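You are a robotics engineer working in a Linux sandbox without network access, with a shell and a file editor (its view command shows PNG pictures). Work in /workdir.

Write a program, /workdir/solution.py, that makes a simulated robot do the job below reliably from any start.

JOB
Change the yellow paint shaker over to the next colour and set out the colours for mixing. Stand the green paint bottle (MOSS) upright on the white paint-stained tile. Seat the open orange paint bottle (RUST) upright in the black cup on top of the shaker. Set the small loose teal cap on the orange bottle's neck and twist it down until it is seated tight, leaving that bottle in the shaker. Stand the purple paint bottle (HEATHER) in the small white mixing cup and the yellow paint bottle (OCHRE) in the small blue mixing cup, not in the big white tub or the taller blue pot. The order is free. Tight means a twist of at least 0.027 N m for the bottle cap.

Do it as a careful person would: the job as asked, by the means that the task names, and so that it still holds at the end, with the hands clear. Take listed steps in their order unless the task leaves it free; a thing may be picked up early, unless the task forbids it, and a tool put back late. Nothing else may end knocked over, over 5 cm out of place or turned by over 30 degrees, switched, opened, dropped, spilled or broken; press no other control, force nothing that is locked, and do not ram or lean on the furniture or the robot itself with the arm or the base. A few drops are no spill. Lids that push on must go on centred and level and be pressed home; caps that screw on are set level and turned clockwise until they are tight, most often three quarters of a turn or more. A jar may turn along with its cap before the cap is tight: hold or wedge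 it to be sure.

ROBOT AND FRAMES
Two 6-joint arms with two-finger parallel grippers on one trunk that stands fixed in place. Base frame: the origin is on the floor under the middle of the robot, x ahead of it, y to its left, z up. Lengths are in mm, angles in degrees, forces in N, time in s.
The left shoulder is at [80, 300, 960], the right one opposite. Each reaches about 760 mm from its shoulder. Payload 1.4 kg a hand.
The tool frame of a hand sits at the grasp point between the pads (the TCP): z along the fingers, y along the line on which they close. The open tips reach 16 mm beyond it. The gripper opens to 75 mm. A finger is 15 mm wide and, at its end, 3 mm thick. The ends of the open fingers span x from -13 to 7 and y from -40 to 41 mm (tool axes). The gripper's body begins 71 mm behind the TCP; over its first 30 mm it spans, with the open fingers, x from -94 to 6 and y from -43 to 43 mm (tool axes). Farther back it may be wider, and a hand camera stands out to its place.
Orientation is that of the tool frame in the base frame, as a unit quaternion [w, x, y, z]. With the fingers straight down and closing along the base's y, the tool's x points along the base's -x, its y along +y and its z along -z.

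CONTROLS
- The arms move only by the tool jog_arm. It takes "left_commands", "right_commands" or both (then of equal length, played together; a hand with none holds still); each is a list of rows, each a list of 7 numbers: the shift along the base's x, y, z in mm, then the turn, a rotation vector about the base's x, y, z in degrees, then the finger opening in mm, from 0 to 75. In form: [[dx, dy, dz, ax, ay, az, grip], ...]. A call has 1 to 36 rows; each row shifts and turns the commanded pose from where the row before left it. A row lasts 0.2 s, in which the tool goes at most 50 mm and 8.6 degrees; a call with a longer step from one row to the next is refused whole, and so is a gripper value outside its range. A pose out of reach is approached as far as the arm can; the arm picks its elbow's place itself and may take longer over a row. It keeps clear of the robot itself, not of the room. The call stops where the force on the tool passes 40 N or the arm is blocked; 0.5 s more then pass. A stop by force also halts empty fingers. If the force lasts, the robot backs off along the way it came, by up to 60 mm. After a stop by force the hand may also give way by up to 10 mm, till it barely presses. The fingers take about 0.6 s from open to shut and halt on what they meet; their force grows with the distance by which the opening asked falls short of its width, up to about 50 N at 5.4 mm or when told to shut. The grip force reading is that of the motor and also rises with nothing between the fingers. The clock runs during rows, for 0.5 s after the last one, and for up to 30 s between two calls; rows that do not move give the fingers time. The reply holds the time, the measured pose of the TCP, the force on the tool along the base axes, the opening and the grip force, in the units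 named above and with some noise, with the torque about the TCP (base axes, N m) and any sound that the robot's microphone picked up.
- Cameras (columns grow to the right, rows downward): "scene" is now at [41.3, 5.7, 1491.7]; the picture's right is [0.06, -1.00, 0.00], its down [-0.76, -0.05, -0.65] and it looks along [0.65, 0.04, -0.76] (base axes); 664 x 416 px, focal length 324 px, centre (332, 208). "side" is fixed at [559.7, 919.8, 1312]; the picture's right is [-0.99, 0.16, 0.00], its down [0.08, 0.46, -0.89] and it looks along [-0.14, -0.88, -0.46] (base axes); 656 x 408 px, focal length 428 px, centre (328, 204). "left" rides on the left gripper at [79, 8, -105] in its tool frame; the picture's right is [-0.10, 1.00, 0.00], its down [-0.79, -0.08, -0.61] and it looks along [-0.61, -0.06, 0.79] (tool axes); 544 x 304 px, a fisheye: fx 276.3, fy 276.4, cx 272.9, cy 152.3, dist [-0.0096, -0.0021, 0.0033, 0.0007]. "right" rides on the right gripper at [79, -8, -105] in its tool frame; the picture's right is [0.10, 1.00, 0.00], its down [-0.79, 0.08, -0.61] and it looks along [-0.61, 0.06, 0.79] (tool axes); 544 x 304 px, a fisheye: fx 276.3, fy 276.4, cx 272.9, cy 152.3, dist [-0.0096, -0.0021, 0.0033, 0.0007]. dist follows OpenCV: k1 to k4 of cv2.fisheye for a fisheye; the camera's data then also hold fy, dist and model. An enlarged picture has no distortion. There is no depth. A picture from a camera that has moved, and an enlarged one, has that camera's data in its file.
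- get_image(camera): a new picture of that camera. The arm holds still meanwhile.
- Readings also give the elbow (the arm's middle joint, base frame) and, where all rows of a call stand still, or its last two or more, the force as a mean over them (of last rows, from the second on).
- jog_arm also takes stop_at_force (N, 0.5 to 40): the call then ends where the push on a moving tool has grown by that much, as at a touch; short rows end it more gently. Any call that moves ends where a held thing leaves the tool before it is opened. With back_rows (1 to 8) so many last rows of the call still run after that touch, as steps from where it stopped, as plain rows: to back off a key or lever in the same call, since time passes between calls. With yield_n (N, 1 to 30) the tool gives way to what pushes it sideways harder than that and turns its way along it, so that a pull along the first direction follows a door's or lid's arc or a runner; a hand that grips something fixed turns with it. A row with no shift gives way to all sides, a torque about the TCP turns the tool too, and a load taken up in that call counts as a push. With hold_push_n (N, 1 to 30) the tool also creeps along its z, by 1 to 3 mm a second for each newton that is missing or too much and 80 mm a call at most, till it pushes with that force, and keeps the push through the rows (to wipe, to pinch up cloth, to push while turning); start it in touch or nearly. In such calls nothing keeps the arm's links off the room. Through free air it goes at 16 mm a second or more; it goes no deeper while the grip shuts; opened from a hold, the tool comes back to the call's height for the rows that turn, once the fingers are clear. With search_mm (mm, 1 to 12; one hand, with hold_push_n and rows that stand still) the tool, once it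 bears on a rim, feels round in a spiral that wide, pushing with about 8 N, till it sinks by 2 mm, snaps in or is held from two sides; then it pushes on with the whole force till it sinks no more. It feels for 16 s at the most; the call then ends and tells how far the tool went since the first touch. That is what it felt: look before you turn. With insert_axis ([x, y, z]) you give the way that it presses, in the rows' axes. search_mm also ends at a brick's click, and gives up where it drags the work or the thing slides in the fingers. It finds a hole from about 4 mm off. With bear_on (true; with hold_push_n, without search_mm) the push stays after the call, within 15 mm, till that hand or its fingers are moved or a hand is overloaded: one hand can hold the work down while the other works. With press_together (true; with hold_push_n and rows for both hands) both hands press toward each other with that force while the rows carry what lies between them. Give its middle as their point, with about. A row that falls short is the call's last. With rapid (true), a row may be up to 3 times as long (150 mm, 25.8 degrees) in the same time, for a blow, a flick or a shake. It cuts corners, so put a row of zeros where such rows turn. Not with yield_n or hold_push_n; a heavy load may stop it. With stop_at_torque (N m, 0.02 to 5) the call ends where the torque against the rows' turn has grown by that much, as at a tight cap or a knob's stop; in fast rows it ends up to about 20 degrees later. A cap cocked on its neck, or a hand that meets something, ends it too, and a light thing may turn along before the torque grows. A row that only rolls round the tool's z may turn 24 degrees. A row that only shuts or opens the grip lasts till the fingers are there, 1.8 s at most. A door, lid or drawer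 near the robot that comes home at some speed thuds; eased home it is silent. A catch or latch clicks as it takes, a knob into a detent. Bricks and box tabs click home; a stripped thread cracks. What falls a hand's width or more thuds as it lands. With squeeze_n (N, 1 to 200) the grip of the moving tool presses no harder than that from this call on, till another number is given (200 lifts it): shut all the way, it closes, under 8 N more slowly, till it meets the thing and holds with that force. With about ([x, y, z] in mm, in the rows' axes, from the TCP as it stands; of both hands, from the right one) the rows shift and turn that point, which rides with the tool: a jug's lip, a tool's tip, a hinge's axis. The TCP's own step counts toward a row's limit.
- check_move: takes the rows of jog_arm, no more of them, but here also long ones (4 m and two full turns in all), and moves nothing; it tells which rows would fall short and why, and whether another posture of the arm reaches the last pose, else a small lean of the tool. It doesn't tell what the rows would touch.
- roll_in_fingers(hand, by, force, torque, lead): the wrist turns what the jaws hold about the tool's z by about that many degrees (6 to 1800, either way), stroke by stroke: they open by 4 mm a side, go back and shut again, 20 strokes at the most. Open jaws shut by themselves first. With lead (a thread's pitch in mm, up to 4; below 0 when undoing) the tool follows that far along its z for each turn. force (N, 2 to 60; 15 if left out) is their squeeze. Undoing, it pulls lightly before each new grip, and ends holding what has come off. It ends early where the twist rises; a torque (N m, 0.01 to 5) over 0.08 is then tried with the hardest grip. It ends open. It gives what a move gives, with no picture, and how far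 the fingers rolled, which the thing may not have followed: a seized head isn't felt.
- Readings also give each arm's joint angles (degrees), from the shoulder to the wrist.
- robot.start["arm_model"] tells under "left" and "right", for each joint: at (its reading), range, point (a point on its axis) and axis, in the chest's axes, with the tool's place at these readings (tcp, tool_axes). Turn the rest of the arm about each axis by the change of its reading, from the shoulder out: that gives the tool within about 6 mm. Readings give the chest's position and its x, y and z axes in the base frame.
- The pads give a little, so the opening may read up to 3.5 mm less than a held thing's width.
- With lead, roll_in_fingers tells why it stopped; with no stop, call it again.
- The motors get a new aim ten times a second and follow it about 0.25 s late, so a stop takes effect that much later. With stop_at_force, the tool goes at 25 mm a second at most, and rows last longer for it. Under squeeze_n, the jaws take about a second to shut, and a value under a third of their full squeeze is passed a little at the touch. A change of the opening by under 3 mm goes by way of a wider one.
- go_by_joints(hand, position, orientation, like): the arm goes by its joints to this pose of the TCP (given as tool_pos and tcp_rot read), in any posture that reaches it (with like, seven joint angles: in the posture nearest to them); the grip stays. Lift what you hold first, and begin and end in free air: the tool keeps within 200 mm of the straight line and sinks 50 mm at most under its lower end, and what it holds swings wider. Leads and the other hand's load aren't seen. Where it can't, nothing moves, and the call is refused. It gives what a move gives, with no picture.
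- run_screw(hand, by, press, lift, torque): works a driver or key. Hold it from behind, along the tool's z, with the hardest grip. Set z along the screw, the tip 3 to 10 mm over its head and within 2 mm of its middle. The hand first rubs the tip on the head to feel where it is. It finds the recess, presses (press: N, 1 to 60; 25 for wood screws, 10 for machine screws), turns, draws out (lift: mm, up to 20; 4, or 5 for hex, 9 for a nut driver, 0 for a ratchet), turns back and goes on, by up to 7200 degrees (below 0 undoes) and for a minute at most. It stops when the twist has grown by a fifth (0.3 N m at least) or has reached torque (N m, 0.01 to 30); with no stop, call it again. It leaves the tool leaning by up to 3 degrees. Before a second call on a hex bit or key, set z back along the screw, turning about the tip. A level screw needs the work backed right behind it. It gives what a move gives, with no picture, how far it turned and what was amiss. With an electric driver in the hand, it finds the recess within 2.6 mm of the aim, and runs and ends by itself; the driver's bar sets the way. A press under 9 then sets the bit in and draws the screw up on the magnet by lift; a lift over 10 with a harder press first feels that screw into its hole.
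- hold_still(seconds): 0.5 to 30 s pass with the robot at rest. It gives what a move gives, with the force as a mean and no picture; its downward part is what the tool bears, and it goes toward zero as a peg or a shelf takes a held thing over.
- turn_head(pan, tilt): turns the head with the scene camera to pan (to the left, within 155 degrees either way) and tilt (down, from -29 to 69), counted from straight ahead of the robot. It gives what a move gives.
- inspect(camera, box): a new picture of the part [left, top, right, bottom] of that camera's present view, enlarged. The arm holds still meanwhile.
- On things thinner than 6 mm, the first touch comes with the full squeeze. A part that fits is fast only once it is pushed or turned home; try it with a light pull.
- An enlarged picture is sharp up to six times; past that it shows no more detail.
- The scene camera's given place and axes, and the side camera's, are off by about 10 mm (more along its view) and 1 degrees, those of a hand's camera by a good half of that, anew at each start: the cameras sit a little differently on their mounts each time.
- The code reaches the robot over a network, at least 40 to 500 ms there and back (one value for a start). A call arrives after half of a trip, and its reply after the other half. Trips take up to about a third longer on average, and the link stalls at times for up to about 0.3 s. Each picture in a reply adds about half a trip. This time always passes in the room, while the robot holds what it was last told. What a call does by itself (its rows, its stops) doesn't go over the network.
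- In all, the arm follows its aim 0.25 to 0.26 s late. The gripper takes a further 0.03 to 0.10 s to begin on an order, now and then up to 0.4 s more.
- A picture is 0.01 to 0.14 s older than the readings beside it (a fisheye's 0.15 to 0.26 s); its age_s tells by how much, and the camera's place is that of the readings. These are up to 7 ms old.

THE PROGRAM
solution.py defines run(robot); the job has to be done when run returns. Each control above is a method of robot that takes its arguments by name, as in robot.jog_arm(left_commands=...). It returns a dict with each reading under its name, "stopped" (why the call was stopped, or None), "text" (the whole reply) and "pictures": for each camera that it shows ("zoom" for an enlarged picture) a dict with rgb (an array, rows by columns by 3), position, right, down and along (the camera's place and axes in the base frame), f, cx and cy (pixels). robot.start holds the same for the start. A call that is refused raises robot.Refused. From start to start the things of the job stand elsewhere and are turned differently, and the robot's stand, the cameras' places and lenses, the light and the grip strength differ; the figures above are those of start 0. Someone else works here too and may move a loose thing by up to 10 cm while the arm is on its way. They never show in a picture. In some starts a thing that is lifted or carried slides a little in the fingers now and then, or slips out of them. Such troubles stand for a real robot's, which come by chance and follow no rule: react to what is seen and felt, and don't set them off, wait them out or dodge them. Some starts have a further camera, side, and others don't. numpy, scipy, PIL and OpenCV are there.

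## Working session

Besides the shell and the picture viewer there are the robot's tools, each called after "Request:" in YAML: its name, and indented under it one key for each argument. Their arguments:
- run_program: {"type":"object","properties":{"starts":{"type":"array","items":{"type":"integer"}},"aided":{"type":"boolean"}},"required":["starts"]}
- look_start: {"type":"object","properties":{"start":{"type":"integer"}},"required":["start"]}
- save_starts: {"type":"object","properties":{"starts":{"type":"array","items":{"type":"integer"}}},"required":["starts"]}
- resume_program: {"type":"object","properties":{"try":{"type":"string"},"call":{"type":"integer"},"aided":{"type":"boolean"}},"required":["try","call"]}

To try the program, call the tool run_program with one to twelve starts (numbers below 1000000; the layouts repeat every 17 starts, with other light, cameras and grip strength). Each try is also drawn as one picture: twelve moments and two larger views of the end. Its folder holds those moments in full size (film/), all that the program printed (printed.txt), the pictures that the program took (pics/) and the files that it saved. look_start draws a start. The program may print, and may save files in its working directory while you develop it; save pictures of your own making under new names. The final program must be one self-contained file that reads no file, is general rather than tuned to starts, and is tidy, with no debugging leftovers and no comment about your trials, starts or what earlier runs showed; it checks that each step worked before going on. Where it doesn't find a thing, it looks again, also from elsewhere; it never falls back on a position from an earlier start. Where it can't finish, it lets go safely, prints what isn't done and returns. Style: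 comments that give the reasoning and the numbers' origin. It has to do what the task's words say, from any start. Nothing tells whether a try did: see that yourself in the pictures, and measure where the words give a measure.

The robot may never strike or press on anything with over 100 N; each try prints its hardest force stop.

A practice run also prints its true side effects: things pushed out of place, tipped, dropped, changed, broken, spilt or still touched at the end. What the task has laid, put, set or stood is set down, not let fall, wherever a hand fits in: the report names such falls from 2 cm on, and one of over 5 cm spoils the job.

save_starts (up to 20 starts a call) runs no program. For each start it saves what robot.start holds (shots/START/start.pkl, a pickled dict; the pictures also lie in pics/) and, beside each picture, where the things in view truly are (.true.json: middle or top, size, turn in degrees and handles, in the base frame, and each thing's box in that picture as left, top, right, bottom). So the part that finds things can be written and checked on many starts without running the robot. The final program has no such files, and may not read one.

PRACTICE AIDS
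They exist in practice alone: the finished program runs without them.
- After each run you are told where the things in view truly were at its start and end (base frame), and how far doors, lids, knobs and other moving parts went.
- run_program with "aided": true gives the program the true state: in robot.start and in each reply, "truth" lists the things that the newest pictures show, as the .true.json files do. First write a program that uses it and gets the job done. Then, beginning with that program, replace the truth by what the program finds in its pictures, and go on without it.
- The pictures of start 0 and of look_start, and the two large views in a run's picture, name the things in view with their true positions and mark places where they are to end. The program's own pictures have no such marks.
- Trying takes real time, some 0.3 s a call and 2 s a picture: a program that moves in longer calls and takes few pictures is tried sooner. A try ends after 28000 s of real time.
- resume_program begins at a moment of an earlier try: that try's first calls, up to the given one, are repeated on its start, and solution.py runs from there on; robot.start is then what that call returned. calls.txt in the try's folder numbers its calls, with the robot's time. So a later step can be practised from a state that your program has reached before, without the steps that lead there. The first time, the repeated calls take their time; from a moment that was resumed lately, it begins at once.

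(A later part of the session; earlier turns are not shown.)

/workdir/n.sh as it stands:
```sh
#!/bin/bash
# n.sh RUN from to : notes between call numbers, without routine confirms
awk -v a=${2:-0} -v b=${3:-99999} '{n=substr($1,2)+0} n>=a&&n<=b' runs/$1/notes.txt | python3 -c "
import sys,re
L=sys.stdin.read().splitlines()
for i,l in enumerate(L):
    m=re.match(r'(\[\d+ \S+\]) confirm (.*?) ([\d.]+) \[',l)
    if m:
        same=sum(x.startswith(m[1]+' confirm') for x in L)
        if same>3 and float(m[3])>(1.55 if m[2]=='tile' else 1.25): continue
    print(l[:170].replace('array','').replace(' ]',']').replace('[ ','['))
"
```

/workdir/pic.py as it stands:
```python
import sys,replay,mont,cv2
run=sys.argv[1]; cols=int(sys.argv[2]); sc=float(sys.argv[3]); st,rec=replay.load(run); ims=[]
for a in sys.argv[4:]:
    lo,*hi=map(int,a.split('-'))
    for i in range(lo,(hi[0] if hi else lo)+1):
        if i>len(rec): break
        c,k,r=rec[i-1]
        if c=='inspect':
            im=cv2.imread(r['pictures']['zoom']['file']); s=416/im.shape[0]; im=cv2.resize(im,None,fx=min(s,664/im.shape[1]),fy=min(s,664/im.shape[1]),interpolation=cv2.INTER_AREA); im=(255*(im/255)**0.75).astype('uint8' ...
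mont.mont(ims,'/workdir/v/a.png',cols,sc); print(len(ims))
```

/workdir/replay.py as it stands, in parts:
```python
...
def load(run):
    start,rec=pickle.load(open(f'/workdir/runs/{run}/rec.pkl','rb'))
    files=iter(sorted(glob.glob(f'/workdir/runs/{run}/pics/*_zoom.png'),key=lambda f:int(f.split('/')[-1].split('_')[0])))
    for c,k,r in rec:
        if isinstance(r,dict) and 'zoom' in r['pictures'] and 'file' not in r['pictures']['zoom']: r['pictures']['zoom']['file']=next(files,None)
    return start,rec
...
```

Request:
run_program:
  starts: [727974,860423,803238,971539,858320,760435,624521,898514,757042,91782]
  aided: true

```text
start 727974: the program ran to its end; ended at 521 s after 298 calls; force stops 0; side effects: none; picture: runs/029_start727974/film.png
truly, at the start (base frame, mm): paint bottle middle [520.0, 150.0, 900.0], turned -90.0 degrees; palette tile middle [538.0, 426.0, 803.0], turned -10.0 degrees; paint bottle middle [512.0, 240.0, 834.0], turned -106.0 degrees; paint shaker cup top [520.0, 150.0, 866.0], turned -90.0 degrees; paint bottle middle [480.0, -400.0, 834.0], turned -90.0 degrees; mixing cup middle [633.0, -426.0, 821.0], turned 66.0 degrees; paint bottle middle [480.0, -260.0, 834.0], turned -90.0 degrees; mixing cup middle [648.0, -121.0, 821.0], turned 20.0 degrees; bottle cap middle [480.0, -260.0, 863.0], turned -90.0 degrees; bottle cap middle [460.0, 250.0, 811.0], turned -90.0 degrees; bottle cap middle [480.0, -400.0, 863.0], turned -90.0 degrees; shaker cup middle [520.0, 150.0, 865.0], slid to -0.0 (shut 0.0, open 4.0); bottle cap middle [520.0, 150.0, 929.0], turned -90.0 degrees; paint shaker middle [520.0, 150.0, 828.0], turned -90.0 degrees; left-hand brick wing wall middle [695.0, 376.0,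 806.0], turned -87.0 degrees; right-hand brick wing wall middle [690.0, 446.0, 806.0], turned -93.0 degrees
truly, at the end (base frame, mm): paint bottle middle [536.0, 426.0, 841.0], turned -49.0 degrees; palette tile middle [538.0, 426.0, 803.0], turned -11.0 degrees; paint bottle middle [518.0, 152.0, 900.0], turned -116.0 degrees; paint shaker cup top [520.0, 150.0, 866.0], turned -90.0 degrees; paint bottle middle [629.0, -425.0, 838.0], turned -90.0 degrees; mixing cup middle [632.0, -426.0, 821.0], turned 66.0 degrees; paint bottle middle [645.0, -122.0, 838.0], turned -80.0 degrees; mixing cup middle [648.0, -121.0, 821.0], turned 20.0 degrees; bottle cap middle [536.0, 426.0, 870.0], turned -49.0 degrees
truly, parts that move: shaker cup slides from 0 (shut) to 4 (open) mm: -0 at the start, -0 to 0.1 on the way, -0 at the end; second bench drawer unit drawer slides from 0 (shut) to 475 (open) mm: 0 at the start, 0 to 0 on the way, 0 at the end
The cap turned by 362 degrees and then held against 0.08 N m.
The job is done.

start 860423: the program ran to its end; ended at 538 s after 329 calls; force stops 0; side effects: none; picture: runs/029_start860423/film.png
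truly, at the start (base frame, mm): paint bottle middle [520.0, 150.0, 900.0], turned -90.0 degrees; palette tile middle [506.0, 383.0, 803.0], turned 147.0 degrees; paint bottle middle [497.0, 242.0, 834.0], turned 173.0 degrees; paint shaker cup top [520.0, 150.0, 866.0], turned -90.0 degrees; paint bottle middle [480.0, -400.0, 834.0], turned -90.0 degrees; mixing cup middle [525.0, -458.0, 821.0], turned 7.0 degrees; paint bottle middle [480.0, -260.0, 834.0], turned -90.0 degrees; mixing cup middle [567.0, -119.0, 821.0], turned 49.0 degrees; bottle cap middle [480.0, -260.0, 863.0], turned -90.0 degrees; bottle cap middle [460.0, 250.0, 811.0], turned -90.0 degrees; bottle cap middle [520.0, 150.0, 929.0], turned -90.0 degrees; shaker cup middle [520.0, 150.0, 865.0], slid to -0.0 (shut 0.0, open 4.0); paint shaker middle [520.0, 150.0, 828.0], turned -90.0 degrees; bottle cap middle [480.0, -400.0, 863.0], turned -90.0 degrees
truly, at the end (base frame, mm): paint bottle middle [502.0, 382.0, 841.0], turned -67.0 degrees; palette tile middle [506.0, 383.0, 803.0], turned 147.0 degrees; paint bottle middle [518.0, 152.0, 900.0], turned 168.0 degrees; paint shaker cup top [520.0, 150.0, 866.0], turned -90.0 degrees; paint bottle middle [521.0, -457.0, 838.0], turned -100.0 degrees; mixing cup middle [525.0, -458.0, 821.0], turned 7.0 degrees; paint bottle middle [564.0, -120.0, 838.0], turned -81.0 degrees; mixing cup middle [567.0, -119.0, 821.0], turned 49.0 degrees; bottle cap middle [521.0, -457.0, 867.0], turned -100.0 degrees; bottle cap middle [502.0, 382.0, 870.0], turned -67.0 degrees
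truly, parts that move: shaker cup slides from 0 (shut) to 4 (open) mm: -0 at the start, -0 to 0.1 on the way, -0 at the end; second bench drawer unit drawer slides from 0 (shut) to 475 (open) mm: 0 at the start, 0 to 0 on the way, 0 at the end
The cap turned by 358 degrees and then held against 0.08 N m.
The job is done.

start 803238: the program ran to its end; ended at 519 s after 303 calls; force stops 0; side effects: none; picture: runs/029_start803238/film.png
truly, at the start (base frame, mm): paint bottle middle [520.0, 200.0, 900.0], turned -90.0 degrees; palette tile middle [531.0, 476.0, 803.0], turned -162.0 degrees; paint bottle middle [582.0, 313.0, 834.0], turned -118.0 degrees; paint shaker cup top [520.0, 200.0, 866.0], turned -90.0 degrees; paint bottle middle [480.0, -350.0, 834.0], turned -90.0 degrees; mixing cup middle [701.0, -294.0, 821.0], turned -134.0 degrees; paint bottle middle [480.0, -210.0, 834.0], turned -90.0 degrees; mixing cup middle [607.0, -288.0, 821.0], turned 36.0 degrees; bottle cap middle [480.0, -350.0, 863.0], turned -90.0 degrees; bottle cap middle [480.0, -210.0, 863.0], turned -90.0 degrees; bottle cap middle [460.0, 300.0, 811.0], turned -90.0 degrees; bottle cap middle [520.0, 200.0, 929.0], turned -90.0 degrees; shaker cup middle [520.0, 200.0, 865.0], slid to -0.0 (shut 0.0, open 4.0); paint shaker middle [520.0, 200.0, 828.0], turned -90.0 degrees
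truly, at the end (base frame, mm): paint bottle middle [529.0, 475.0, 841.0], turned -60.0 degrees; palette tile middle [531.0, 476.0, 803.0], turned -162.0 degrees; paint bottle middle [519.0, 203.0, 900.0], turned -127.0 degrees; paint shaker cup top [520.0, 200.0, 866.0], turned -90.0 degrees; paint bottle middle [697.0, -294.0, 838.0], turned -80.0 degrees; mixing cup middle [699.0, -294.0, 821.0], turned -133.0 degrees; paint bottle middle [604.0, -287.0, 838.0], turned -100.0 degrees; mixing cup middle [607.0, -288.0, 821.0], turned 36.0 degrees; bottle cap middle [529.0, 475.0, 870.0], turned -60.0 degrees
truly, parts that move: shaker cup slides from 0 (shut) to 4 (open) mm: -0 at the start, -0 to 0.1 on the way, -0 at the end; second bench drawer unit drawer slides from 0 (shut) to 475 (open) mm: 0 at the start, 0 to 0 on the way, 0 at the end
The cap turned by 361 degrees and then held against 0.08 N m.
The job is done.

start 971539: the program ran to its end; ended at 624 s after 299 calls; force stops 0; side effects: none; picture: runs/029_start971539/film.png
truly, at the start (base frame, mm): paint bottle middle [520.0, 150.0, 900.0], turned -90.0 degrees; palette tile middle [408.0, 390.0, 803.0], turned -174.0 degrees; paint bottle middle [519.0, 243.0, 834.0], turned 17.0 degrees; paint shaker cup top [520.0, 150.0, 866.0], turned -90.0 degrees; paint bottle middle [480.0, -400.0, 834.0], turned -90.0 degrees; mixing cup middle [642.0, -384.0, 821.0], turned -77.0 degrees; paint bottle middle [480.0, -260.0, 834.0], turned -90.0 degrees; mixing cup middle [594.0, -219.0, 821.0], turned -31.0 degrees; bottle cap middle [480.0, -260.0, 863.0], turned -90.0 degrees; bottle cap middle [460.0, 250.0, 811.0], turned -90.0 degrees; bottle cap middle [480.0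, -400.0, 863.0], turned -90.0 degrees; shaker cup middle [520.0, 150.0, 865.0], slid to -0.0 (shut 0.0, open 4.0); bottle cap middle [520.0, 150.0, 929.0], turned -90.0 degrees; paint shaker middle [520.0, 150.0, 828.0], turned -90.0 degrees; left-hand brick wing wall middle [695.0, 376.0, 806.0], turned -87.0 degrees; right-hand brick wing wall middle [690.0, 446.0, 806.0], turned -93.0 degrees
truly, at the end (base frame, mm): paint bottle middle [407.0, 390.0, 841.0], turned -55.0 degrees; palette tile middle [408.0, 390.0, 803.0], turned -174.0 degrees; paint bottle middle [520.0, 153.0, 900.0], turned 4.0 degrees; paint shaker cup top [520.0, 150.0, 866.0], turned -90.0 degrees; paint bottle middle [642.0, -384.0, 838.0], turned -90.0 degrees; mixing cup middle [642.0, -384.0, 821.0], turned -76.0 degrees; paint bottle middle [592.0, -219.0, 838.0], turned -90.0 degrees; mixing cup middle [594.0, -219.0, 821.0], turned -30.0 degrees; bottle cap middle [407.0, 390.0, 870.0], turned -55.0 degrees
truly, parts that move: shaker cup slides from 0 (shut) to 4 (open) mm: -0 at the start, -0 to 0.2 on the way, -0 at the end; second bench drawer unit drawer slides from 0 (shut) to 475 (open) mm: 0 at the start, 0 to 0 on the way, 0 at the end
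The cap turned by 365 degrees and then held against 0.08 N m.
The job is done.

start 858320: the program ran to its end; ended at 569 s after 309 calls; force stops 0; side effects: none; picture: runs/029_start858320/film.png
truly, at the start (base frame, mm): paint bottle middle [520.0, 150.0, 900.0], turned -90.0 degrees; palette tile middle [535.0, 407.0, 803.0], turned -91.0 degrees; paint bottle middle [575.0, 322.0, 834.0], turned -138.0 degrees; paint shaker cup top [520.0, 150.0, 866.0], turned -90.0 degrees; paint bottle middle [480.0, -400.0, 834.0], turned -90.0 degrees; mixing cup middle [634.0, -442.0, 821.0], turned 63.0 degrees; paint bottle middle [480.0, -260.0, 834.0], turned -90.0 degrees; mixing cup middle [571.0, -101.0, 821.0], turned 50.0 degrees; bottle cap middle [480.0, -260.0, 863.0], turned -90.0 degrees; bottle cap middle [460.0, 250.0, 811.0], turned -90.0 degrees; bottle cap middle [480.0, -400.0, 863.0], turned -90.0 degrees; bottle cap middle [520.0, 150.0, 929.0], turned -90.0 degrees; shaker cup middle [520.0, 150.0, 865.0], slid to -0.0 (shut 0.0, open 4.0); paint shaker middle [520.0, 150.0, 828.0], turned -90.0 degrees
truly, at the end (base frame, mm): paint bottle middle [534.0, 406.0, 841.0], turned -65.0 degrees; palette tile middle [535.0, 407.0, 803.0], turned -91.0 degrees; paint bottle middle [518.0, 152.0, 900.0], turned -161.0 degrees; paint shaker cup top [520.0, 150.0, 866.0], turned -90.0 degrees; paint bottle middle [632.0, -441.0, 838.0], turned -80.0 degrees; mixing cup middle [634.0, -442.0, 821.0], turned 63.0 degrees; paint bottle middle [571.0, -101.0, 838.0], turned -70.0 degrees; mixing cup middle [571.0, -101.0, 821.0], turned 50.0 degrees
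truly, parts that move: shaker cup slides from 0 (shut) to 4 (open) mm: -0 at the start, -0 to 0.1 on the way, -0 at the end; second bench drawer unit drawer slides from 0 (shut) to 475 (open) mm: 0 at the start, 0 to 0 on the way, 0 at the end
The cap turned by 365 degrees and then held against 0.08 N m.
The job is done.

start 760435: the program ran to its end; ended at 569 s after 283 calls; force stops 0; side effects: none; picture: runs/029_start760435/film.png
truly, at the start (base frame, mm): paint bottle middle [520.0, 150.0, 900.0], turned -90.0 degrees; palette tile middle [438.0, 414.0, 803.0], turned -79.0 degrees; paint bottle middle [449.0, 292.0, 834.0], turned -121.0 degrees; paint shaker cup top [520.0, 150.0, 866.0], turned -90.0 degrees; paint bottle middle [480.0, -400.0, 834.0], turned -90.0 degrees; mixing cup middle [566.0, -353.0, 821.0], turned -3.0 degrees; paint bottle middle [480.0, -260.0, 834.0], turned -90.0 degrees; mixing cup middle [516.0, -194.0, 821.0], turned -83.0 degrees; bottle cap middle [480.0, -260.0, 863.0], turned -90.0 degrees; bottle cap middle [480.0, -400.0, 863.0], turned -90.0 degrees; bottle cap middle [460.0, 250.0, 811.0], turned -90.0 degrees; bottle cap middle [520.0, 150.0, 929.0], turned -90.0 degrees; shaker cup middle [520.0, 150.0, 865.0], slid to -0.0 (shut 0.0, open 4.0); paint shaker middle [520.0, 150.0, 828.0], turned -90.0 degrees
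truly, at the end (base frame, mm): paint bottle middle [436.0, 414.0, 841.0], turned -63.0 degrees; palette tile middle [438.0, 414.0, 803.0], turned -79.0 degrees; paint bottle middle [519.0, 152.0, 900.0], turned -141.0 degrees; paint shaker cup top [520.0, 150.0, 866.0], turned -90.0 degrees; paint bottle middle [563.0, -352.0, 838.0], turned -89.0 degrees; mixing cup middle [566.0, -352.0, 821.0], turned -3.0 degrees; paint bottle middle [515.0, -196.0, 838.0], turned -91.0 degrees; mixing cup middle [516.0, -194.0, 821.0], turned -83.0 degrees; bottle cap middle [436.0, 414.0, 870.0], turned -63.0 degrees
truly, parts that move: shaker cup slides from 0 (shut) to 4 (open) mm: -0 at the start, -0 to 0.1 on the way, -0 at the end; second bench drawer unit drawer slides from 0 (shut) to 475 (open) mm: 0 at the start, 0 to 0 on the way, 0 at the end
The cap turned by 359 degrees and then held against 0.08 N m.
The job is done.

start 624521: the program ran to its end; ended at 679 s after 400 calls; force stops 0; side effects: none; picture: runs/029_start624521/film.png
truly, at the start (base frame, mm): paint bottle middle [520.0, 200.0, 900.0], turned -90.0 degrees; palette tile middle [477.0, 501.0, 803.0], turned -24.0 degrees; paint bottle middle [545.0, 284.0, 834.0], turned 160.0 degrees; paint shaker cup top [520.0, 200.0, 866.0], turned -90.0 degrees; paint bottle middle [480.0, -350.0, 834.0], turned -90.0 degrees; mixing cup middle [471.0, -272.0, 821.0], turned -163.0 degrees; paint bottle middle [480.0, -210.0, 834.0], turned -90.0 degrees; mixing cup middle [586.0, -45.0, 821.0], turned 17.0 degrees; bottle cap middle [480.0, -350.0, 863.0], turned -90.0 degrees; bottle cap middle [480.0, -210.0, 863.0], turned -90.0 degrees; bottle cap middle [460.0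, 300.0, 811.0], turned -90.0 degrees; bottle cap middle [520.0, 200.0, 929.0], turned -90.0 degrees; top bench drawer unit drawer middle [643.0, -80.0, 623.0], slid to 0.0 (shut 0.0, open 475.0); shaker cup middle [520.0, 200.0, 865.0], slid to -0.0 (shut 0.0, open 4.0); paint shaker middle [520.0, 200.0, 828.0], turned -90.0 degrees
truly, at the end (base frame, mm): paint bottle middle [476.0, 500.0, 841.0], turned -46.0 degrees; palette tile middle [477.0, 501.0, 803.0], turned -24.0 degrees; paint bottle middle [531.0, 240.0, 900.0], turned -171.0 degrees; paint shaker cup top [533.0, 239.0, 866.0], turned -89.0 degrees; paint bottle middle [468.0, -271.0, 838.0], turned -79.0 degrees; mixing cup middle [471.0, -272.0, 821.0], turned -163.0 degrees; paint bottle middle [584.0, -46.0, 838.0], turned -150.0 degrees; mixing cup middle [586.0, -45.0, 821.0], turned 17.0 degrees; bottle cap middle [476.0, 500.0, 870.0], turned -46.0 degrees
truly, parts that move: top bench drawer unit drawer slides from 0 (shut) to 475 (open) mm: 0 at the start, 0 to 0 on the way, 0 at the end; shaker cup slides from 0 (shut) to 4 (open) mm: -0 at the start, -0 to -0 on the way, -0 at the end; second bench drawer unit drawer slides from 0 (shut) to 475 (open) mm: 0 at the start, 0 to 0 on the way, 0 at the end
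Setback while trying to stand the green bottle on the tile: the left arm stopped in row 15 (left hand): the held thing left the tool; the commanded pose is now the measured one.
Setback while trying to seat the orange bottle in the shaker: the orange bottle rolled away as the jaws closed.
The cap turned by 359 degrees and then held against 0.08 N m.
The job is done.

start 898514: the program ran to its end; ended at 515 s after 323 calls; force stops 0; side effects: none; picture: runs/029_start898514/film.png
truly, at the start (base frame, mm): paint bottle middle [520.0, 150.0, 900.0], turned -90.0 degrees; palette tile middle [460.0, 437.0, 803.0], turned 108.0 degrees; paint bottle middle [528.0, 284.0, 834.0], turned -140.0 degrees; paint shaker cup top [520.0, 150.0, 866.0], turned -90.0 degrees; paint bottle middle [480.0, -400.0, 834.0], turned -90.0 degrees; mixing cup middle [630.0, -341.0, 821.0], turned -100.0 degrees; paint bottle middle [480.0, -260.0, 834.0], turned -90.0 degrees; mixing cup middle [557.0, -265.0, 821.0], turned 148.0 degrees; bottle cap middle [460.0, 250.0, 811.0], turned -90.0 degrees; bottle cap middle [520.0, 150.0, 929.0], turned -90.0 degrees; shaker cup middle [520.0, 150.0, 865.0], slid to -0.0 (shut 0.0, open 4.0); bottle cap middle [480.0, -260.0, 863.0], turned -90.0 degrees; paint shaker middle [520.0, 150.0, 828.0], turned -90.0 degrees; bottle cap middle [480.0, -400.0, 863.0], turned -90.0 degrees
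truly, at the end (base frame, mm): paint bottle middle [457.0, 436.0, 841.0], turned -54.0 degrees; palette tile middle [460.0, 437.0, 803.0], turned 108.0 degrees; paint bottle middle [517.0, 152.0, 900.0], turned -162.0 degrees; paint shaker cup top [520.0, 150.0, 866.0], turned -90.0 degrees; paint bottle middle [628.0, -342.0, 838.0], turned -80.0 degrees; mixing cup middle [630.0, -341.0, 821.0], turned -100.0 degrees; paint bottle middle [556.0, -264.0, 838.0], turned -90.0 degrees; mixing cup middle [557.0, -265.0, 821.0], turned 148.0 degrees; bottle cap middle [457.0, 436.0, 870.0], turned -54.0 degrees
truly, parts that move: shaker cup slides from 0 (shut) to 4 (open) mm: -0 at the start, -0 to 0.4 on the way, -0 at the end; second bench drawer unit drawer slides from 0 (shut) to 475 (open) mm: 0 at the start, 0 to 0 on the way, 0 at the end
The cap turned by 358 degrees and then held against 0.08 N m.
The job is done.

start 757042: the program ran to its end; ended at 556 s after 279 calls; force stops 0; side effects: none; picture: runs/029_start757042/film.png
truly, at the start (base frame, mm): paint bottle middle [470.0, 200.0, 900.0], turned -90.0 degrees; palette tile middle [351.0, 414.0, 803.0], turned -67.0 degrees; paint bottle middle [527.0, 376.0, 834.0], turned -165.0 degrees; paint shaker cup top [470.0, 200.0, 866.0], turned -90.0 degrees; paint bottle middle [430.0, -350.0, 834.0], turned -90.0 degrees; mixing cup middle [641.0, -333.0, 821.0], turned -58.0 degrees; paint bottle middle [430.0, -210.0, 834.0], turned -90.0 degrees; mixing cup middle [451.0, -84.0, 821.0], turned -11.0 degrees; bottle cap middle [430.0, -350.0, 863.0], turned -90.0 degrees; bottle cap middle [430.0, -210.0, 863.0], turned -90.0 degrees; bottle cap middle [410.0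, 300.0, 811.0], turned -90.0 degrees; bottle cap middle [470.0, 200.0, 929.0], turned -90.0 degrees; top bench drawer unit drawer middle [593.0, -80.0, 623.0], slid to 0.0 (shut 0.0, open 475.0); shaker cup middle [470.0, 200.0, 865.0], slid to -0.0 (shut 0.0, open 4.0); paint shaker middle [470.0, 200.0, 828.0], turned -90.0 degrees; craft stick middle [810.0, -300.0, 801.0], turned -2.0 degrees
truly, at the end (base frame, mm): paint bottle middle [350.0, 412.0, 841.0], turned -45.0 degrees; palette tile middle [351.0, 414.0, 803.0], turned -67.0 degrees; paint bottle middle [470.0, 201.0, 900.0], turned 177.0 degrees; paint shaker cup top [470.0, 200.0, 866.0], turned -90.0 degrees; paint bottle middle [640.0, -333.0, 838.0], turned -91.0 degrees; mixing cup middle [641.0, -333.0, 821.0], turned -58.0 degrees; paint bottle middle [452.0, -85.0, 838.0], turned -86.0 degrees; mixing cup middle [451.0, -84.0, 821.0], turned -11.0 degrees; bottle cap middle [350.0, 412.0, 870.0], turned -45.0 degrees
truly, parts that move: top bench drawer unit drawer slides from 0 (shut) to 475 (open) mm: 0 at the start, 0 to 0 on the way, 0 at the end; shaker cup slides from 0 (shut) to 4 (open) mm: -0 at the start, -0 to 0.2 on the way, -0 at the end; second bench drawer unit drawer slides from 0 (shut) to 475 (open) mm: 0 at the start, 0 to 0 on the way, 0 at the end
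The cap turned by 358 degrees and then held against 0.08 N m.
The job is done.

start 91782: the program ran to its end; ended at 478 s after 269 calls; force stops 0; side effects: none; picture: runs/029_start91782/film.png
truly, at the start (base frame, mm): paint bottle middle [470.0, 200.0, 900.0], turned -90.0 degrees; palette tile middle [421.0, 466.0, 803.0], turned -148.0 degrees; paint bottle middle [526.0, 318.0, 834.0], turned 21.0 degrees; paint shaker cup top [470.0, 200.0, 866.0], turned -90.0 degrees; paint bottle middle [430.0, -350.0, 834.0], turned -90.0 degrees; mixing cup middle [503.0, -343.0, 821.0], turned 69.0 degrees; paint bottle middle [430.0, -210.0, 834.0], turned -90.0 degrees; mixing cup middle [587.0, -293.0, 821.0], turned 20.0 degrees; bottle cap middle [430.0, -350.0, 863.0], turned -90.0 degrees; bottle cap middle [430.0, -210.0, 863.0], turned -90.0 degrees; bottle cap middle [410.0, 300.0, 811.0], turned -90.0 degrees; bottle cap middle [470.0, 200.0, 929.0], turned -90.0 degrees; shaker cup middle [470.0, 200.0, 865.0], slid to -0.0 (shut 0.0, open 4.0); paint shaker middle [470.0, 200.0, 828.0], turned -90.0 degrees; craft stick middle [810.0, -300.0, 801.0], turned -2.0 degrees; craft stick middle [814.0, -323.0, 801.0], turned 2.0 degrees
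truly, at the end (base frame, mm): paint bottle middle [420.0, 466.0, 841.0], turned -49.0 degrees; palette tile middle [421.0, 466.0, 803.0], turned -148.0 degrees; paint bottle middle [467.0, 202.0, 900.0], turned 2.0 degrees; paint shaker cup top [470.0, 200.0, 866.0], turned -90.0 degrees; paint bottle middle [500.0, -342.0, 838.0], turned -90.0 degrees; mixing cup middle [503.0, -343.0, 821.0], turned 69.0 degrees; paint bottle middle [586.0, -293.0, 838.0], turned -101.0 degrees; mixing cup middle [587.0, -293.0, 821.0], turned 20.0 degrees; bottle cap middle [420.0, 466.0, 870.0], turned -49.0 degrees
truly, parts that move: shaker cup slides from 0 (shut) to 4 (open) mm: -0 at the start, -0 to 0.3 on the way, -0 at the end; second bench drawer unit drawer slides from 0 (shut) to 475 (open) mm: 0 at the start, 0 to 0 on the way, 0 at the end
The cap turned by 375 degrees and then held against 0.08 N m.
The job is done.
```

```bash
cd /workdir && ./n.sh 029_start624521 48 160 | grep -v "confirm [twbpyc]\|reg \|travel" | cut -c1-170
```

```text
[48 109s] confirm green bottle 1.46 [-0.13 -0.01 0.] 0.00 0.89 col 0.95
[49 109s] steer by green bottle 1.55 [-0.08 0.14 -0.19] -0.57 0.92
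[51 112s] steer by green bottle 1.58 [-0.03 -0.08 -0.02] 0.07 0.92
[55 120s] gripped green bottle [-0.72 -0.02 0.19] 24.10
[56 120s] in hand green bottle 1.54 [1. 0.06 -0.76] 0.33 24.10
[57 123s] carry [[526, 199, 92], [523, 226, 92], [519, 254, 92], [516, 281, 52], [512, 308, 32], [508, 335, 32], [505, 363, 32], [501, 390, 32], [498, 417, 32], [494, 444
[58 127s] REPLY heard click
[58 127s] STOPPED stopped in row 15 (left hand): the held thing left the tool; the commanded pose is now the measured one
[58 127s] SETBACK the left arm stopped in row 15 (left hand): the held thing left the tool; the commanded pose is now the measured one
[63 137s] TRUTH bottle[568,325,813]t90y19 bottle[451,398,813]t90y-27
[68 137s] confirm shaker 0.52 [11.32 13.72 0.] 0.00 1.00 col 0.44
[68 137s] confirm orange bottle 0.39 [14.36 7.01 4.42] 15.94 1.00 col 0.00
[68 137s] seek shaker [0.61 0.6 0.4 1.79 1.79] (([540.5 , 237.37, 800.]), 0)
[68 137s] seek green bottle [0.84 0.89 1.74 1.75 1.74] (([587.09, 290.87, 812.54]), 90)
[68 137s] seek orange bottle [0.53 0.43 0.79 0.73 0.66 0.96 1.65 0.99 1.66 1.64] (([444.92, 366.47, 812.54]), 90)
[68 137s] STEP stand the green bottle on the tile
[68 137s] plan green bottle 3.49 ('left', (37, 6.5, 25, 15, 0, 0), 60, -72)
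[71 155s] TRUTH cap[559,352,813]t90y19 shaker[533,239,828]t0y-89
[71 155s] confirm green bottle 1.73 [0.29 0.17 0.] 90.00 1.00 col 0.88
[72 155s] steer by green bottle 1.74 [0.5 0.33 0.01] -0.65 1.00
[74 158s] steer by green bottle 1.71 [0.37 0.13 0.02] -0.02 1.00
[81 169s] gripped green bottle [-0.64 0.03 0.19] 24.40
[82 169s] TRUTH bottle[570,325,813]t90y20 cap[560,352,813]t90y20
[82 169s] in hand green bottle 1.63 [0.65 0.1 -2.16] 1.05 24.40
[83 172s] carry [[588, 291, 49], [571, 311, 44], [555, 333, 44], [540, 356, 43], [527, 381, 42], [515, 408, 40], [505, 437, 37], [495, 468, 35], [486, 499, 31]]
[85 178s] TRUTH bottle[477,500,865]t0y-46 cap[478,500,893]t0y-46
[86 178s] steer by tile 1.58 [-0.97 0.82 -2.74] -0.25 1.00
[87 178s] in hand green bottle 1.55 [0.11 0.27 -0.23] 0.43 24.10
[88 180s] come to 24 [-0.72 -1.02 23.63]
[90 183s] come to 11 [-1.99 -0.52 9.35]
[91 183s] TRUTH bottle[476,502,851]t0y-45 cap[476,502,879]t0y-45
[91 183s] in hand green bottle 1.54 [-0.13 0.02 -0.04] 0.12 24.10
[92 183s] steer by tile 1.72 [-0.01 0.97 0.04] 0.25 0.92
[94 187s] come to 4 [-0.68 0.34 4.21]
[95 189s] come to 1 [-0.29 -1.46 1.11]
[99 197s] TRUTH bottle[476,500,841]t0y-46 cap[476,500,870]t0y-46
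[104 197s] STEP seat the orange bottle in the shaker
[104 197s] plan orange bottle 22.94 ('left', (37, 6.5, 25, 47, 16.8, 44), 60, -73)
[107 207s] confirm orange bottle 1.72 [-0.02 0.05 0.] 90.00 1.00 col 0.98
[108 207s] steer by orange bottle 1.51 [-0.02 0. -0.01] -0.69 1.00
[110 210s] steer by orange bottle 1.55 [0.13 0.06 -0.06] -0.81 1.00
[116 222s] gripped orange bottle [0.52 0.74 1.16] 24.40
[117 222s] TRUTH bottle[454,389,812]t90y10
[117 222s] in hand orange bottle 0.93 [-2.18 -10.16 -0.26] 7.20 24.40
[119 227s] SETBACK the orange bottle rolled away as the jaws closed
[129 238s] STEP seat the orange bottle in the shaker
[129 238s] plan orange bottle 7.28 ('left', (37, 6.5, 25, 15, 0, 0), 60, -81)
[133 249s] confirm orange bottle 1.78 [0.06 0.08 0.] 90.00 1.00 col 0.99
[134 249s] steer by orange bottle 1.38 [0.14 0.09 -0.1] 1.51 1.00
[136 252s] steer by orange bottle 1.41 [0.22 0.25 -0.41] -0.64 1.00
[141 261s] gripped orange bottle [0.08 0.15 0.32] 23.80
[142 261s] in hand orange bottle 1.05 [0.22 -1.46 -0.51] 0.14 23.80
[143 264s] carry [[467, 352, 34], [488, 348, 35], [508, 344, 35], [526, 342, 35], [541, 340, 34], [554, 338, 34], [564, 334, 34], [571, 330, 33], [575, 324, 42], [575, 31
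[145 272s] TRUTH bottle[533,241,929]t0y-170
[145 272s] confirm shaker 1.71 [-0.05 0.02 0.] 0.00 1.00 col 0.78
[146 272s] steer by shaker 1.93 [0.87 0.56 -0.03] 2.04 0.30
[147 272s] in hand orange bottle 1.50 [-0.45 0.25 0.33] 0.47 23.80
[150 277s] come to 32 [-1.59 -0.4 29.03]
[151 279s] come to 11 [-0.2 -0.67 11.68]
[152 279s] TRUTH bottle[534,238,913]t1y-170
[152 279s] in hand orange bottle 1.47 [0.45 -0.36 -1.43] 0.33 23.80
[153 279s] steer by shaker 1.88 [0.59 0.43 -0.03] 1.14 0.32
[155 283s] come to 4 [0.33 -0.7 3.68]
[157 286s] come to 1 [-0.85 -0.99 -0.01]
```

```bash
cd /workdir && python3 pic.py 029_start624521 3 0.8 48 56 62-63 66-67 117 142; ls runs/029_start624521/film; python3 - <<'E'
import replay,numpy as np
np.set_printoptions(precision=1,suppress=True,linewidth=200)
st,rec=replay.load('029_start624521')
for i in (56,57,58,59,60):
    c,k,r=rec[i-1]; print(i,c,{a:(len(b) if isinstance(b,list) else b) for a,b in k.items()}, r.get('left_tool_pos'), r.get('left_force'), r.get('left_finger_gap'), r.get('heard'))
c,k,r=rec[57]; print(np.cumsum(np.array(k['left_commands'])[:,:3],0)+rec[56][2]['left_tool_pos']); print(r['text'][:300])
E
sed -n 1,161p src/g_planner.py
```

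```text
7
00_0s.png
01_29s.png
02_57s.png
03_108s.png
04_137s.png
05_182s.png
06_230s.png
07_291s.png
08_363s.png
09_449s.png
10_554s.png
11_679s.png
56 inspect {'camera': 'left', 'box': 4} None None None None
57 jog_arm {'left_commands': 9} [513.5, 202.7, 933.1] [-0.4, -0.2, 1.2] 16.5 None
58 jog_arm {'left_commands': 28} [508.4, 331.5, 890.0] [-2.5, -0.2, -0.8] 3.2 click
59 hold_still {'seconds': 1.0} [508.6, 331.7, 890.3] [-0.3, -0.2, -0.8] 0.0 None
60 jog_arm {'left_commands': 2, 'squeeze_n': 200} [508.7, 331.7, 890.4] [-0.5, -0.7, -1.4] 29.9 None
[[511.  212.7 929.6]
 [509.1 226.  929.4]
 [507.1 239.3 929.1]
 [505.2 252.6 929. ]
 [503.8 263.  923.5]
 [501.7 270.4 902.9]
 [500.5 277.7 891.8]
 [499.1 285.  880.8]
 [498.8 297.2 888.9]
 [496.1 305.  869.8]
 [494.6 312.5 859.5]
 [494.7 325.2 868.9]
 [492.9 338.1 868.9]
 [491.  351.3 868.9]
 [489.1 364.5 868.9]
 [488.  377.9 868.1]
 [487.9 391.5 865.5]
 [484.9 404.5 863.4]
 [481.7 417.4 862.8]
 [479.  430.4 862.5]
 [477.2 443.6 862.5]
 [475.4 456.8 862.6]
 [473.5 470.  862.6]
 [471.7 483.3 862.6]
 [470.3 492.7 861.6]
 [469.7 496.7 861.2]
 [469.7 496.7 861.2]
 [470.4 495.9 863.4]]
time_s: 127.1
left_tool_pos: [508.4, 331.5, 890.0]
left_tcp_rot: [0.339, -0.066, 0.939, -0.009]
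left_force: [-2.5, -0.2, -0.8]
left_ft_torque: [0.04, -0.06, -0.03]
left_finger_gap: 3.2
left_grasp_force: 0.0
left_joint angles: [-4.9, 18.2, 0.0, 110.9, 11.3, 88.5, 3.6]
left_elbow: [162.0, 309.0, 1210.


# ---------------------------------------------------------------- planning

BACK_OFF = 90  # a hand looks from so far back along its fingers, where it clears every bottle
HEADROOM = 22  # under a carried thing: enough for it to slide as far as its grip allows


def grasp_for(grip, pitch):
    """A thing's pose in the tool frame, if it is upright in a hand of this pitch."""
    return np.linalg.inv(backed(make_pose(grip.height * UP, hand_axes(0, pitch)), Arm.TIP - grip.depth))


def pinch(room, ample):
    """A cost that grows from 0 to 3 as ample room runs out."""
    return 3 * np.clip(1 - np.asarray(room) / ample, 0, 1) ** 2


class Planner:
    """Chooses grips, postures and routes for one arm that keep clear of all else."""

    # The front of the beam that carries the arms, measured in the side camera's picture.
    BEAM = grid([130, 175], np.arange(-450, 451, 15), [810, 842, 875])
    SPINS = make_pose(np.zeros(3), turn(np.outer(np.arange(0, 360, 10), UP)))
    FAR = 40.0  # gaps wider than this are not worked out

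    def __init__(self, scene, arm, *ignored):
        self.scene, self.arm, self.eye = scene, arm, scene.rig.whole_scene.eye
        other, = (a for a in scene.rig.arms if a is not arm)
        self.points = np.vstack([
            scene.clutter, self.BEAM, arm.shoulder + grid([20, 55], [-40, 0, 40], np.arange(-40, 120, 20)),
            *(transform(thing.pose, thing.shape.cloud) for thing in scene.placed(*ignored)),
            *(transform(pose, solid.rim) for solid, pose in other.parts())])
        self.tree = KDTree(self.points)

    def room_for(self, shape, pose):
        """The gap between a shape and all but the bench."""
        return self.tree.query(transform(pose, shape.cloud), distance_upper_bound=self.FAR)[0].min(initial=self.FAR)

    def gaps(self, q, opening):
        """The gap round each part of the arm. Fingers may come to 1.5 mm above the bench."""
        gaps = []
        for solid, pose in self.arm.parts(q, opening):
            near = self.points[self.tree.query_ball_point(transform(pose, solid.middle), solid.size + self.FAR)]
            low = transform(pose, solid.rim)[:, 2].min() - BENCH
            if solid in Arm.FINGERS.values():
                low = self.FAR * (low > 1.5)
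            gaps.append(solid.distances(seen_from(pose, near)).min(initial=min(low, self.FAR)))
        return np.array(gaps)

    def cost(self, postures, opening, limit=np.inf):
        """What it costs in tight gaps to pass through these postures; infinite if one is
        under the 3.5 mm by which a moving hand strays from its line."""
        gaps = self.FAR
        for q in postures:
            gaps = np.minimum(gaps, self.gaps(q, opening))
            if gaps.min() < 3.5 or pinch(gaps, 20).sum() >= limit:
                return np.inf
        return pinch(gaps, 20).sum()

    def best_stand(self, pose, grasp, opening, limit=np.inf):
        """Of the hand poses all round a thing's axis that hold it so, the cheapest: its cost and the pose."""
        arm, hands = self.arm, pose @ self.SPINS @ np.linalg.inv(grasp)
        hands = hands[np.abs(hands[:, 2, 1]) < 0.6]  # with steeper jaws, one finger would be under the thing
        stations = [backed(hands, back) for back in (0, 30, 60, BACK_OFF)] + [shifted(hands, z * UP) for z in (30, 65)]
        postures = arm.angles_for(np.vstack(stations)).reshape(len(stations), -1, 6)
        leeway = arm.leeway(postures).min(0)
        # A straight wrist and level jaws are the most exact.
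        costs = pinch(leeway, 15) + np.abs(postures[0, :, 4:] - [90, 0]).sum(1) / 200 + 4 * hands[:, 2, 1] ** 2
        best = limit, None
        for k in np.argsort(costs):
            if leeway[k] > 2.5 and costs[k] < best[0]:
                cost = costs[k] + self.cost(postures[:, k], opening, best[0] - costs[k])
                if cost < best[0]:  # the head should see past the hand, as a second witness
                    hidden = screened(transform(pose, around(20, 10)), self.eye, arm.parts(postures[4, k], opening))
                    best = min(best, (cost + 0.7 * hidden.mean(), hands[k]), key=first)
        return best

    def grasps(self, thing):
        """All ways to hold a thing, the handiest first: each a cost, a grip and a grasp."""
        options = []
        for grip, pitch in product(thing.grips, np.arange(-75, 151, 7.5)):
            grasp = grasp_for(grip, pitch)
            shut = transform(grasp, thing.shape.cloud) - [0, grip.width / 2, 0]
            if Arm.FINGERS[1].distances(shut).min() > -0.5:  # the jaws meet no wider part first
                # At a pitch near 37 degrees the wrist has the most leeway over the bench.
                options.append((grip.cost + abs(pitch - 37.5) / 30, grip, grasp))
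        return sorted(options, key=first)

    def free_height(self, shape, pose):
        """How far above this pose a shape can move sideways, clear of the bench and of any rim."""
        return next((z for z in range(0, 120, 4)
                     if min(height_of(shape, pose) + z, self.room_for(shape, shifted(pose, z * UP))) > HEADROOM), 120)

    def lowest_fit(self, hand, opening):
        """How far above this pose the jaws can open so wide; 15 mm at most."""
        return next((z for z in range(15)
                     if self.gaps(self.arm.angles_for(shifted(hand, z * UP)), opening)[:2].min() > 3), 15)

    def passage(self, end):
        """A test for the postures on the way to `end`: all gaps, the load's too, are 25 mm or as at the ends."""
        arm = self.arm

        def gaps(q):
            if arm.load is None:
                return self.gaps(q, arm.gap)
            shape, pose = arm.load.shape, arm.pose_at(q) @ arm.grasp
            return np.r_[self.gaps(q, arm.gap), self.room_for(shape, pose), height_of(shape, pose)]

        if arm.leeway(end) < 0.5:
            raise Setback(f"the {arm.side} arm cannot reach that far")
        needed = np.minimum(np.minimum(gaps(arm.angles + arm.slack), gaps(end)) - 3, 25)
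        return lambda q: arm.leeway(q) > 0 and (gaps(q) >= needed).all()

    def travel(self, end):
        """Swing to these joint angles, with the shoulder lifted no more than the way needs."""
        arm, is_clear = self.arm, self.passage(end)
        start, lift = arm.angles + arm.slack, -np.eye(6)[1]
        for rise, fall in sorted(product((0, 4, 8, 13, 20, 30), repeat=2), key=sum):
            path = [start, start + rise * lift, end + fall * lift, end]
            if all(map(is_clear, arm.rows_along(path, 15))):
                trace("travel", arm.side, rise, fall)
                for here, there in zip(path, path[1:]):
                    if np.abs(there - here).max() > 0.3:
                        arm.follow([there], 40 if arm.load is None else 18)
                return
        raise Setback(f"the {arm.side} arm finds no clear way")

    def low_road(self, end):
        """A path that keeps the load low and goes round things rather than over them, so that
        it would fall little and on nothing; None if the arm has no such path."""
        arm, is_clear, start = self.arm, self.passage(end), self.arm.angles + self.arm.slack
        here, there = arm.pose_at(np.array([start, end]))[:, :3, 3]
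        roads = [(np.inf, None)]
        for bulge in (0, -40, 40, -80, 80):
            count = 3 + int(max(np.linalg.norm(there - here) + abs(bulge), 2 * np.abs(end - start).max()) / 15)
            part = np.linspace(0, 1, count)[:, None]
            hands = arm.pose_at(start + part * (end - start))
            aside = bulge * np.sin(np.pi * part) * unit(np.cross(UP, there - here))
            hands[:, :3, 3] = here + part * (there - here) + aside
            level = np.array([height_of(arm.load.shape, hand @ arm.grasp) for hand in hands])
            heights = level.copy()
            for k in range(1, count - 1):
                heights[k] = next((z for z in range(HEADROOM, 200, 10)
                                   if is_clear(arm.angles_for(shifted(hands[k], (z - level[k]) * UP)))), np.inf)
            if np.isfinite(heights).all() and (bulge == 0 or self.scene.well_inside(hands[1:-1, :3, 3]).all()):
                # It climbs one station early, and does not dip for fewer than four.
                heights[1:-1] = grey_closing(maximum_filter1d(heights, 3), 5)[1:-1]
                hands[:, 2, 3] += heights - level
                cost = np.linalg.norm(np.diff(hands[:, :3, 3], axis=0), axis=1) @ (heights[1:] + heights[:-1] + 50)
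                roads.append((cost, arm.angles_for(hands)))
        return next(path for _, path in sorted(roads, key=first) if path is None
                    or (arm.leeway(path[1:]).min() > 0.4 and all(map(is_clear, arm.rows_along(path, 8)))))

    def carry(self, end):
        path = self.low_road(end)
        trace("carry", None if path is None else np.array([(self.arm.pose_at(q) @ self.arm.grasp)[:3, 3] - BENCH * UP for q in path[::2]]).round().astype(int).tolist())
        if path is None:
            self.travel(end)
        else:
            self.arm.follow(path[1:], 14)
```

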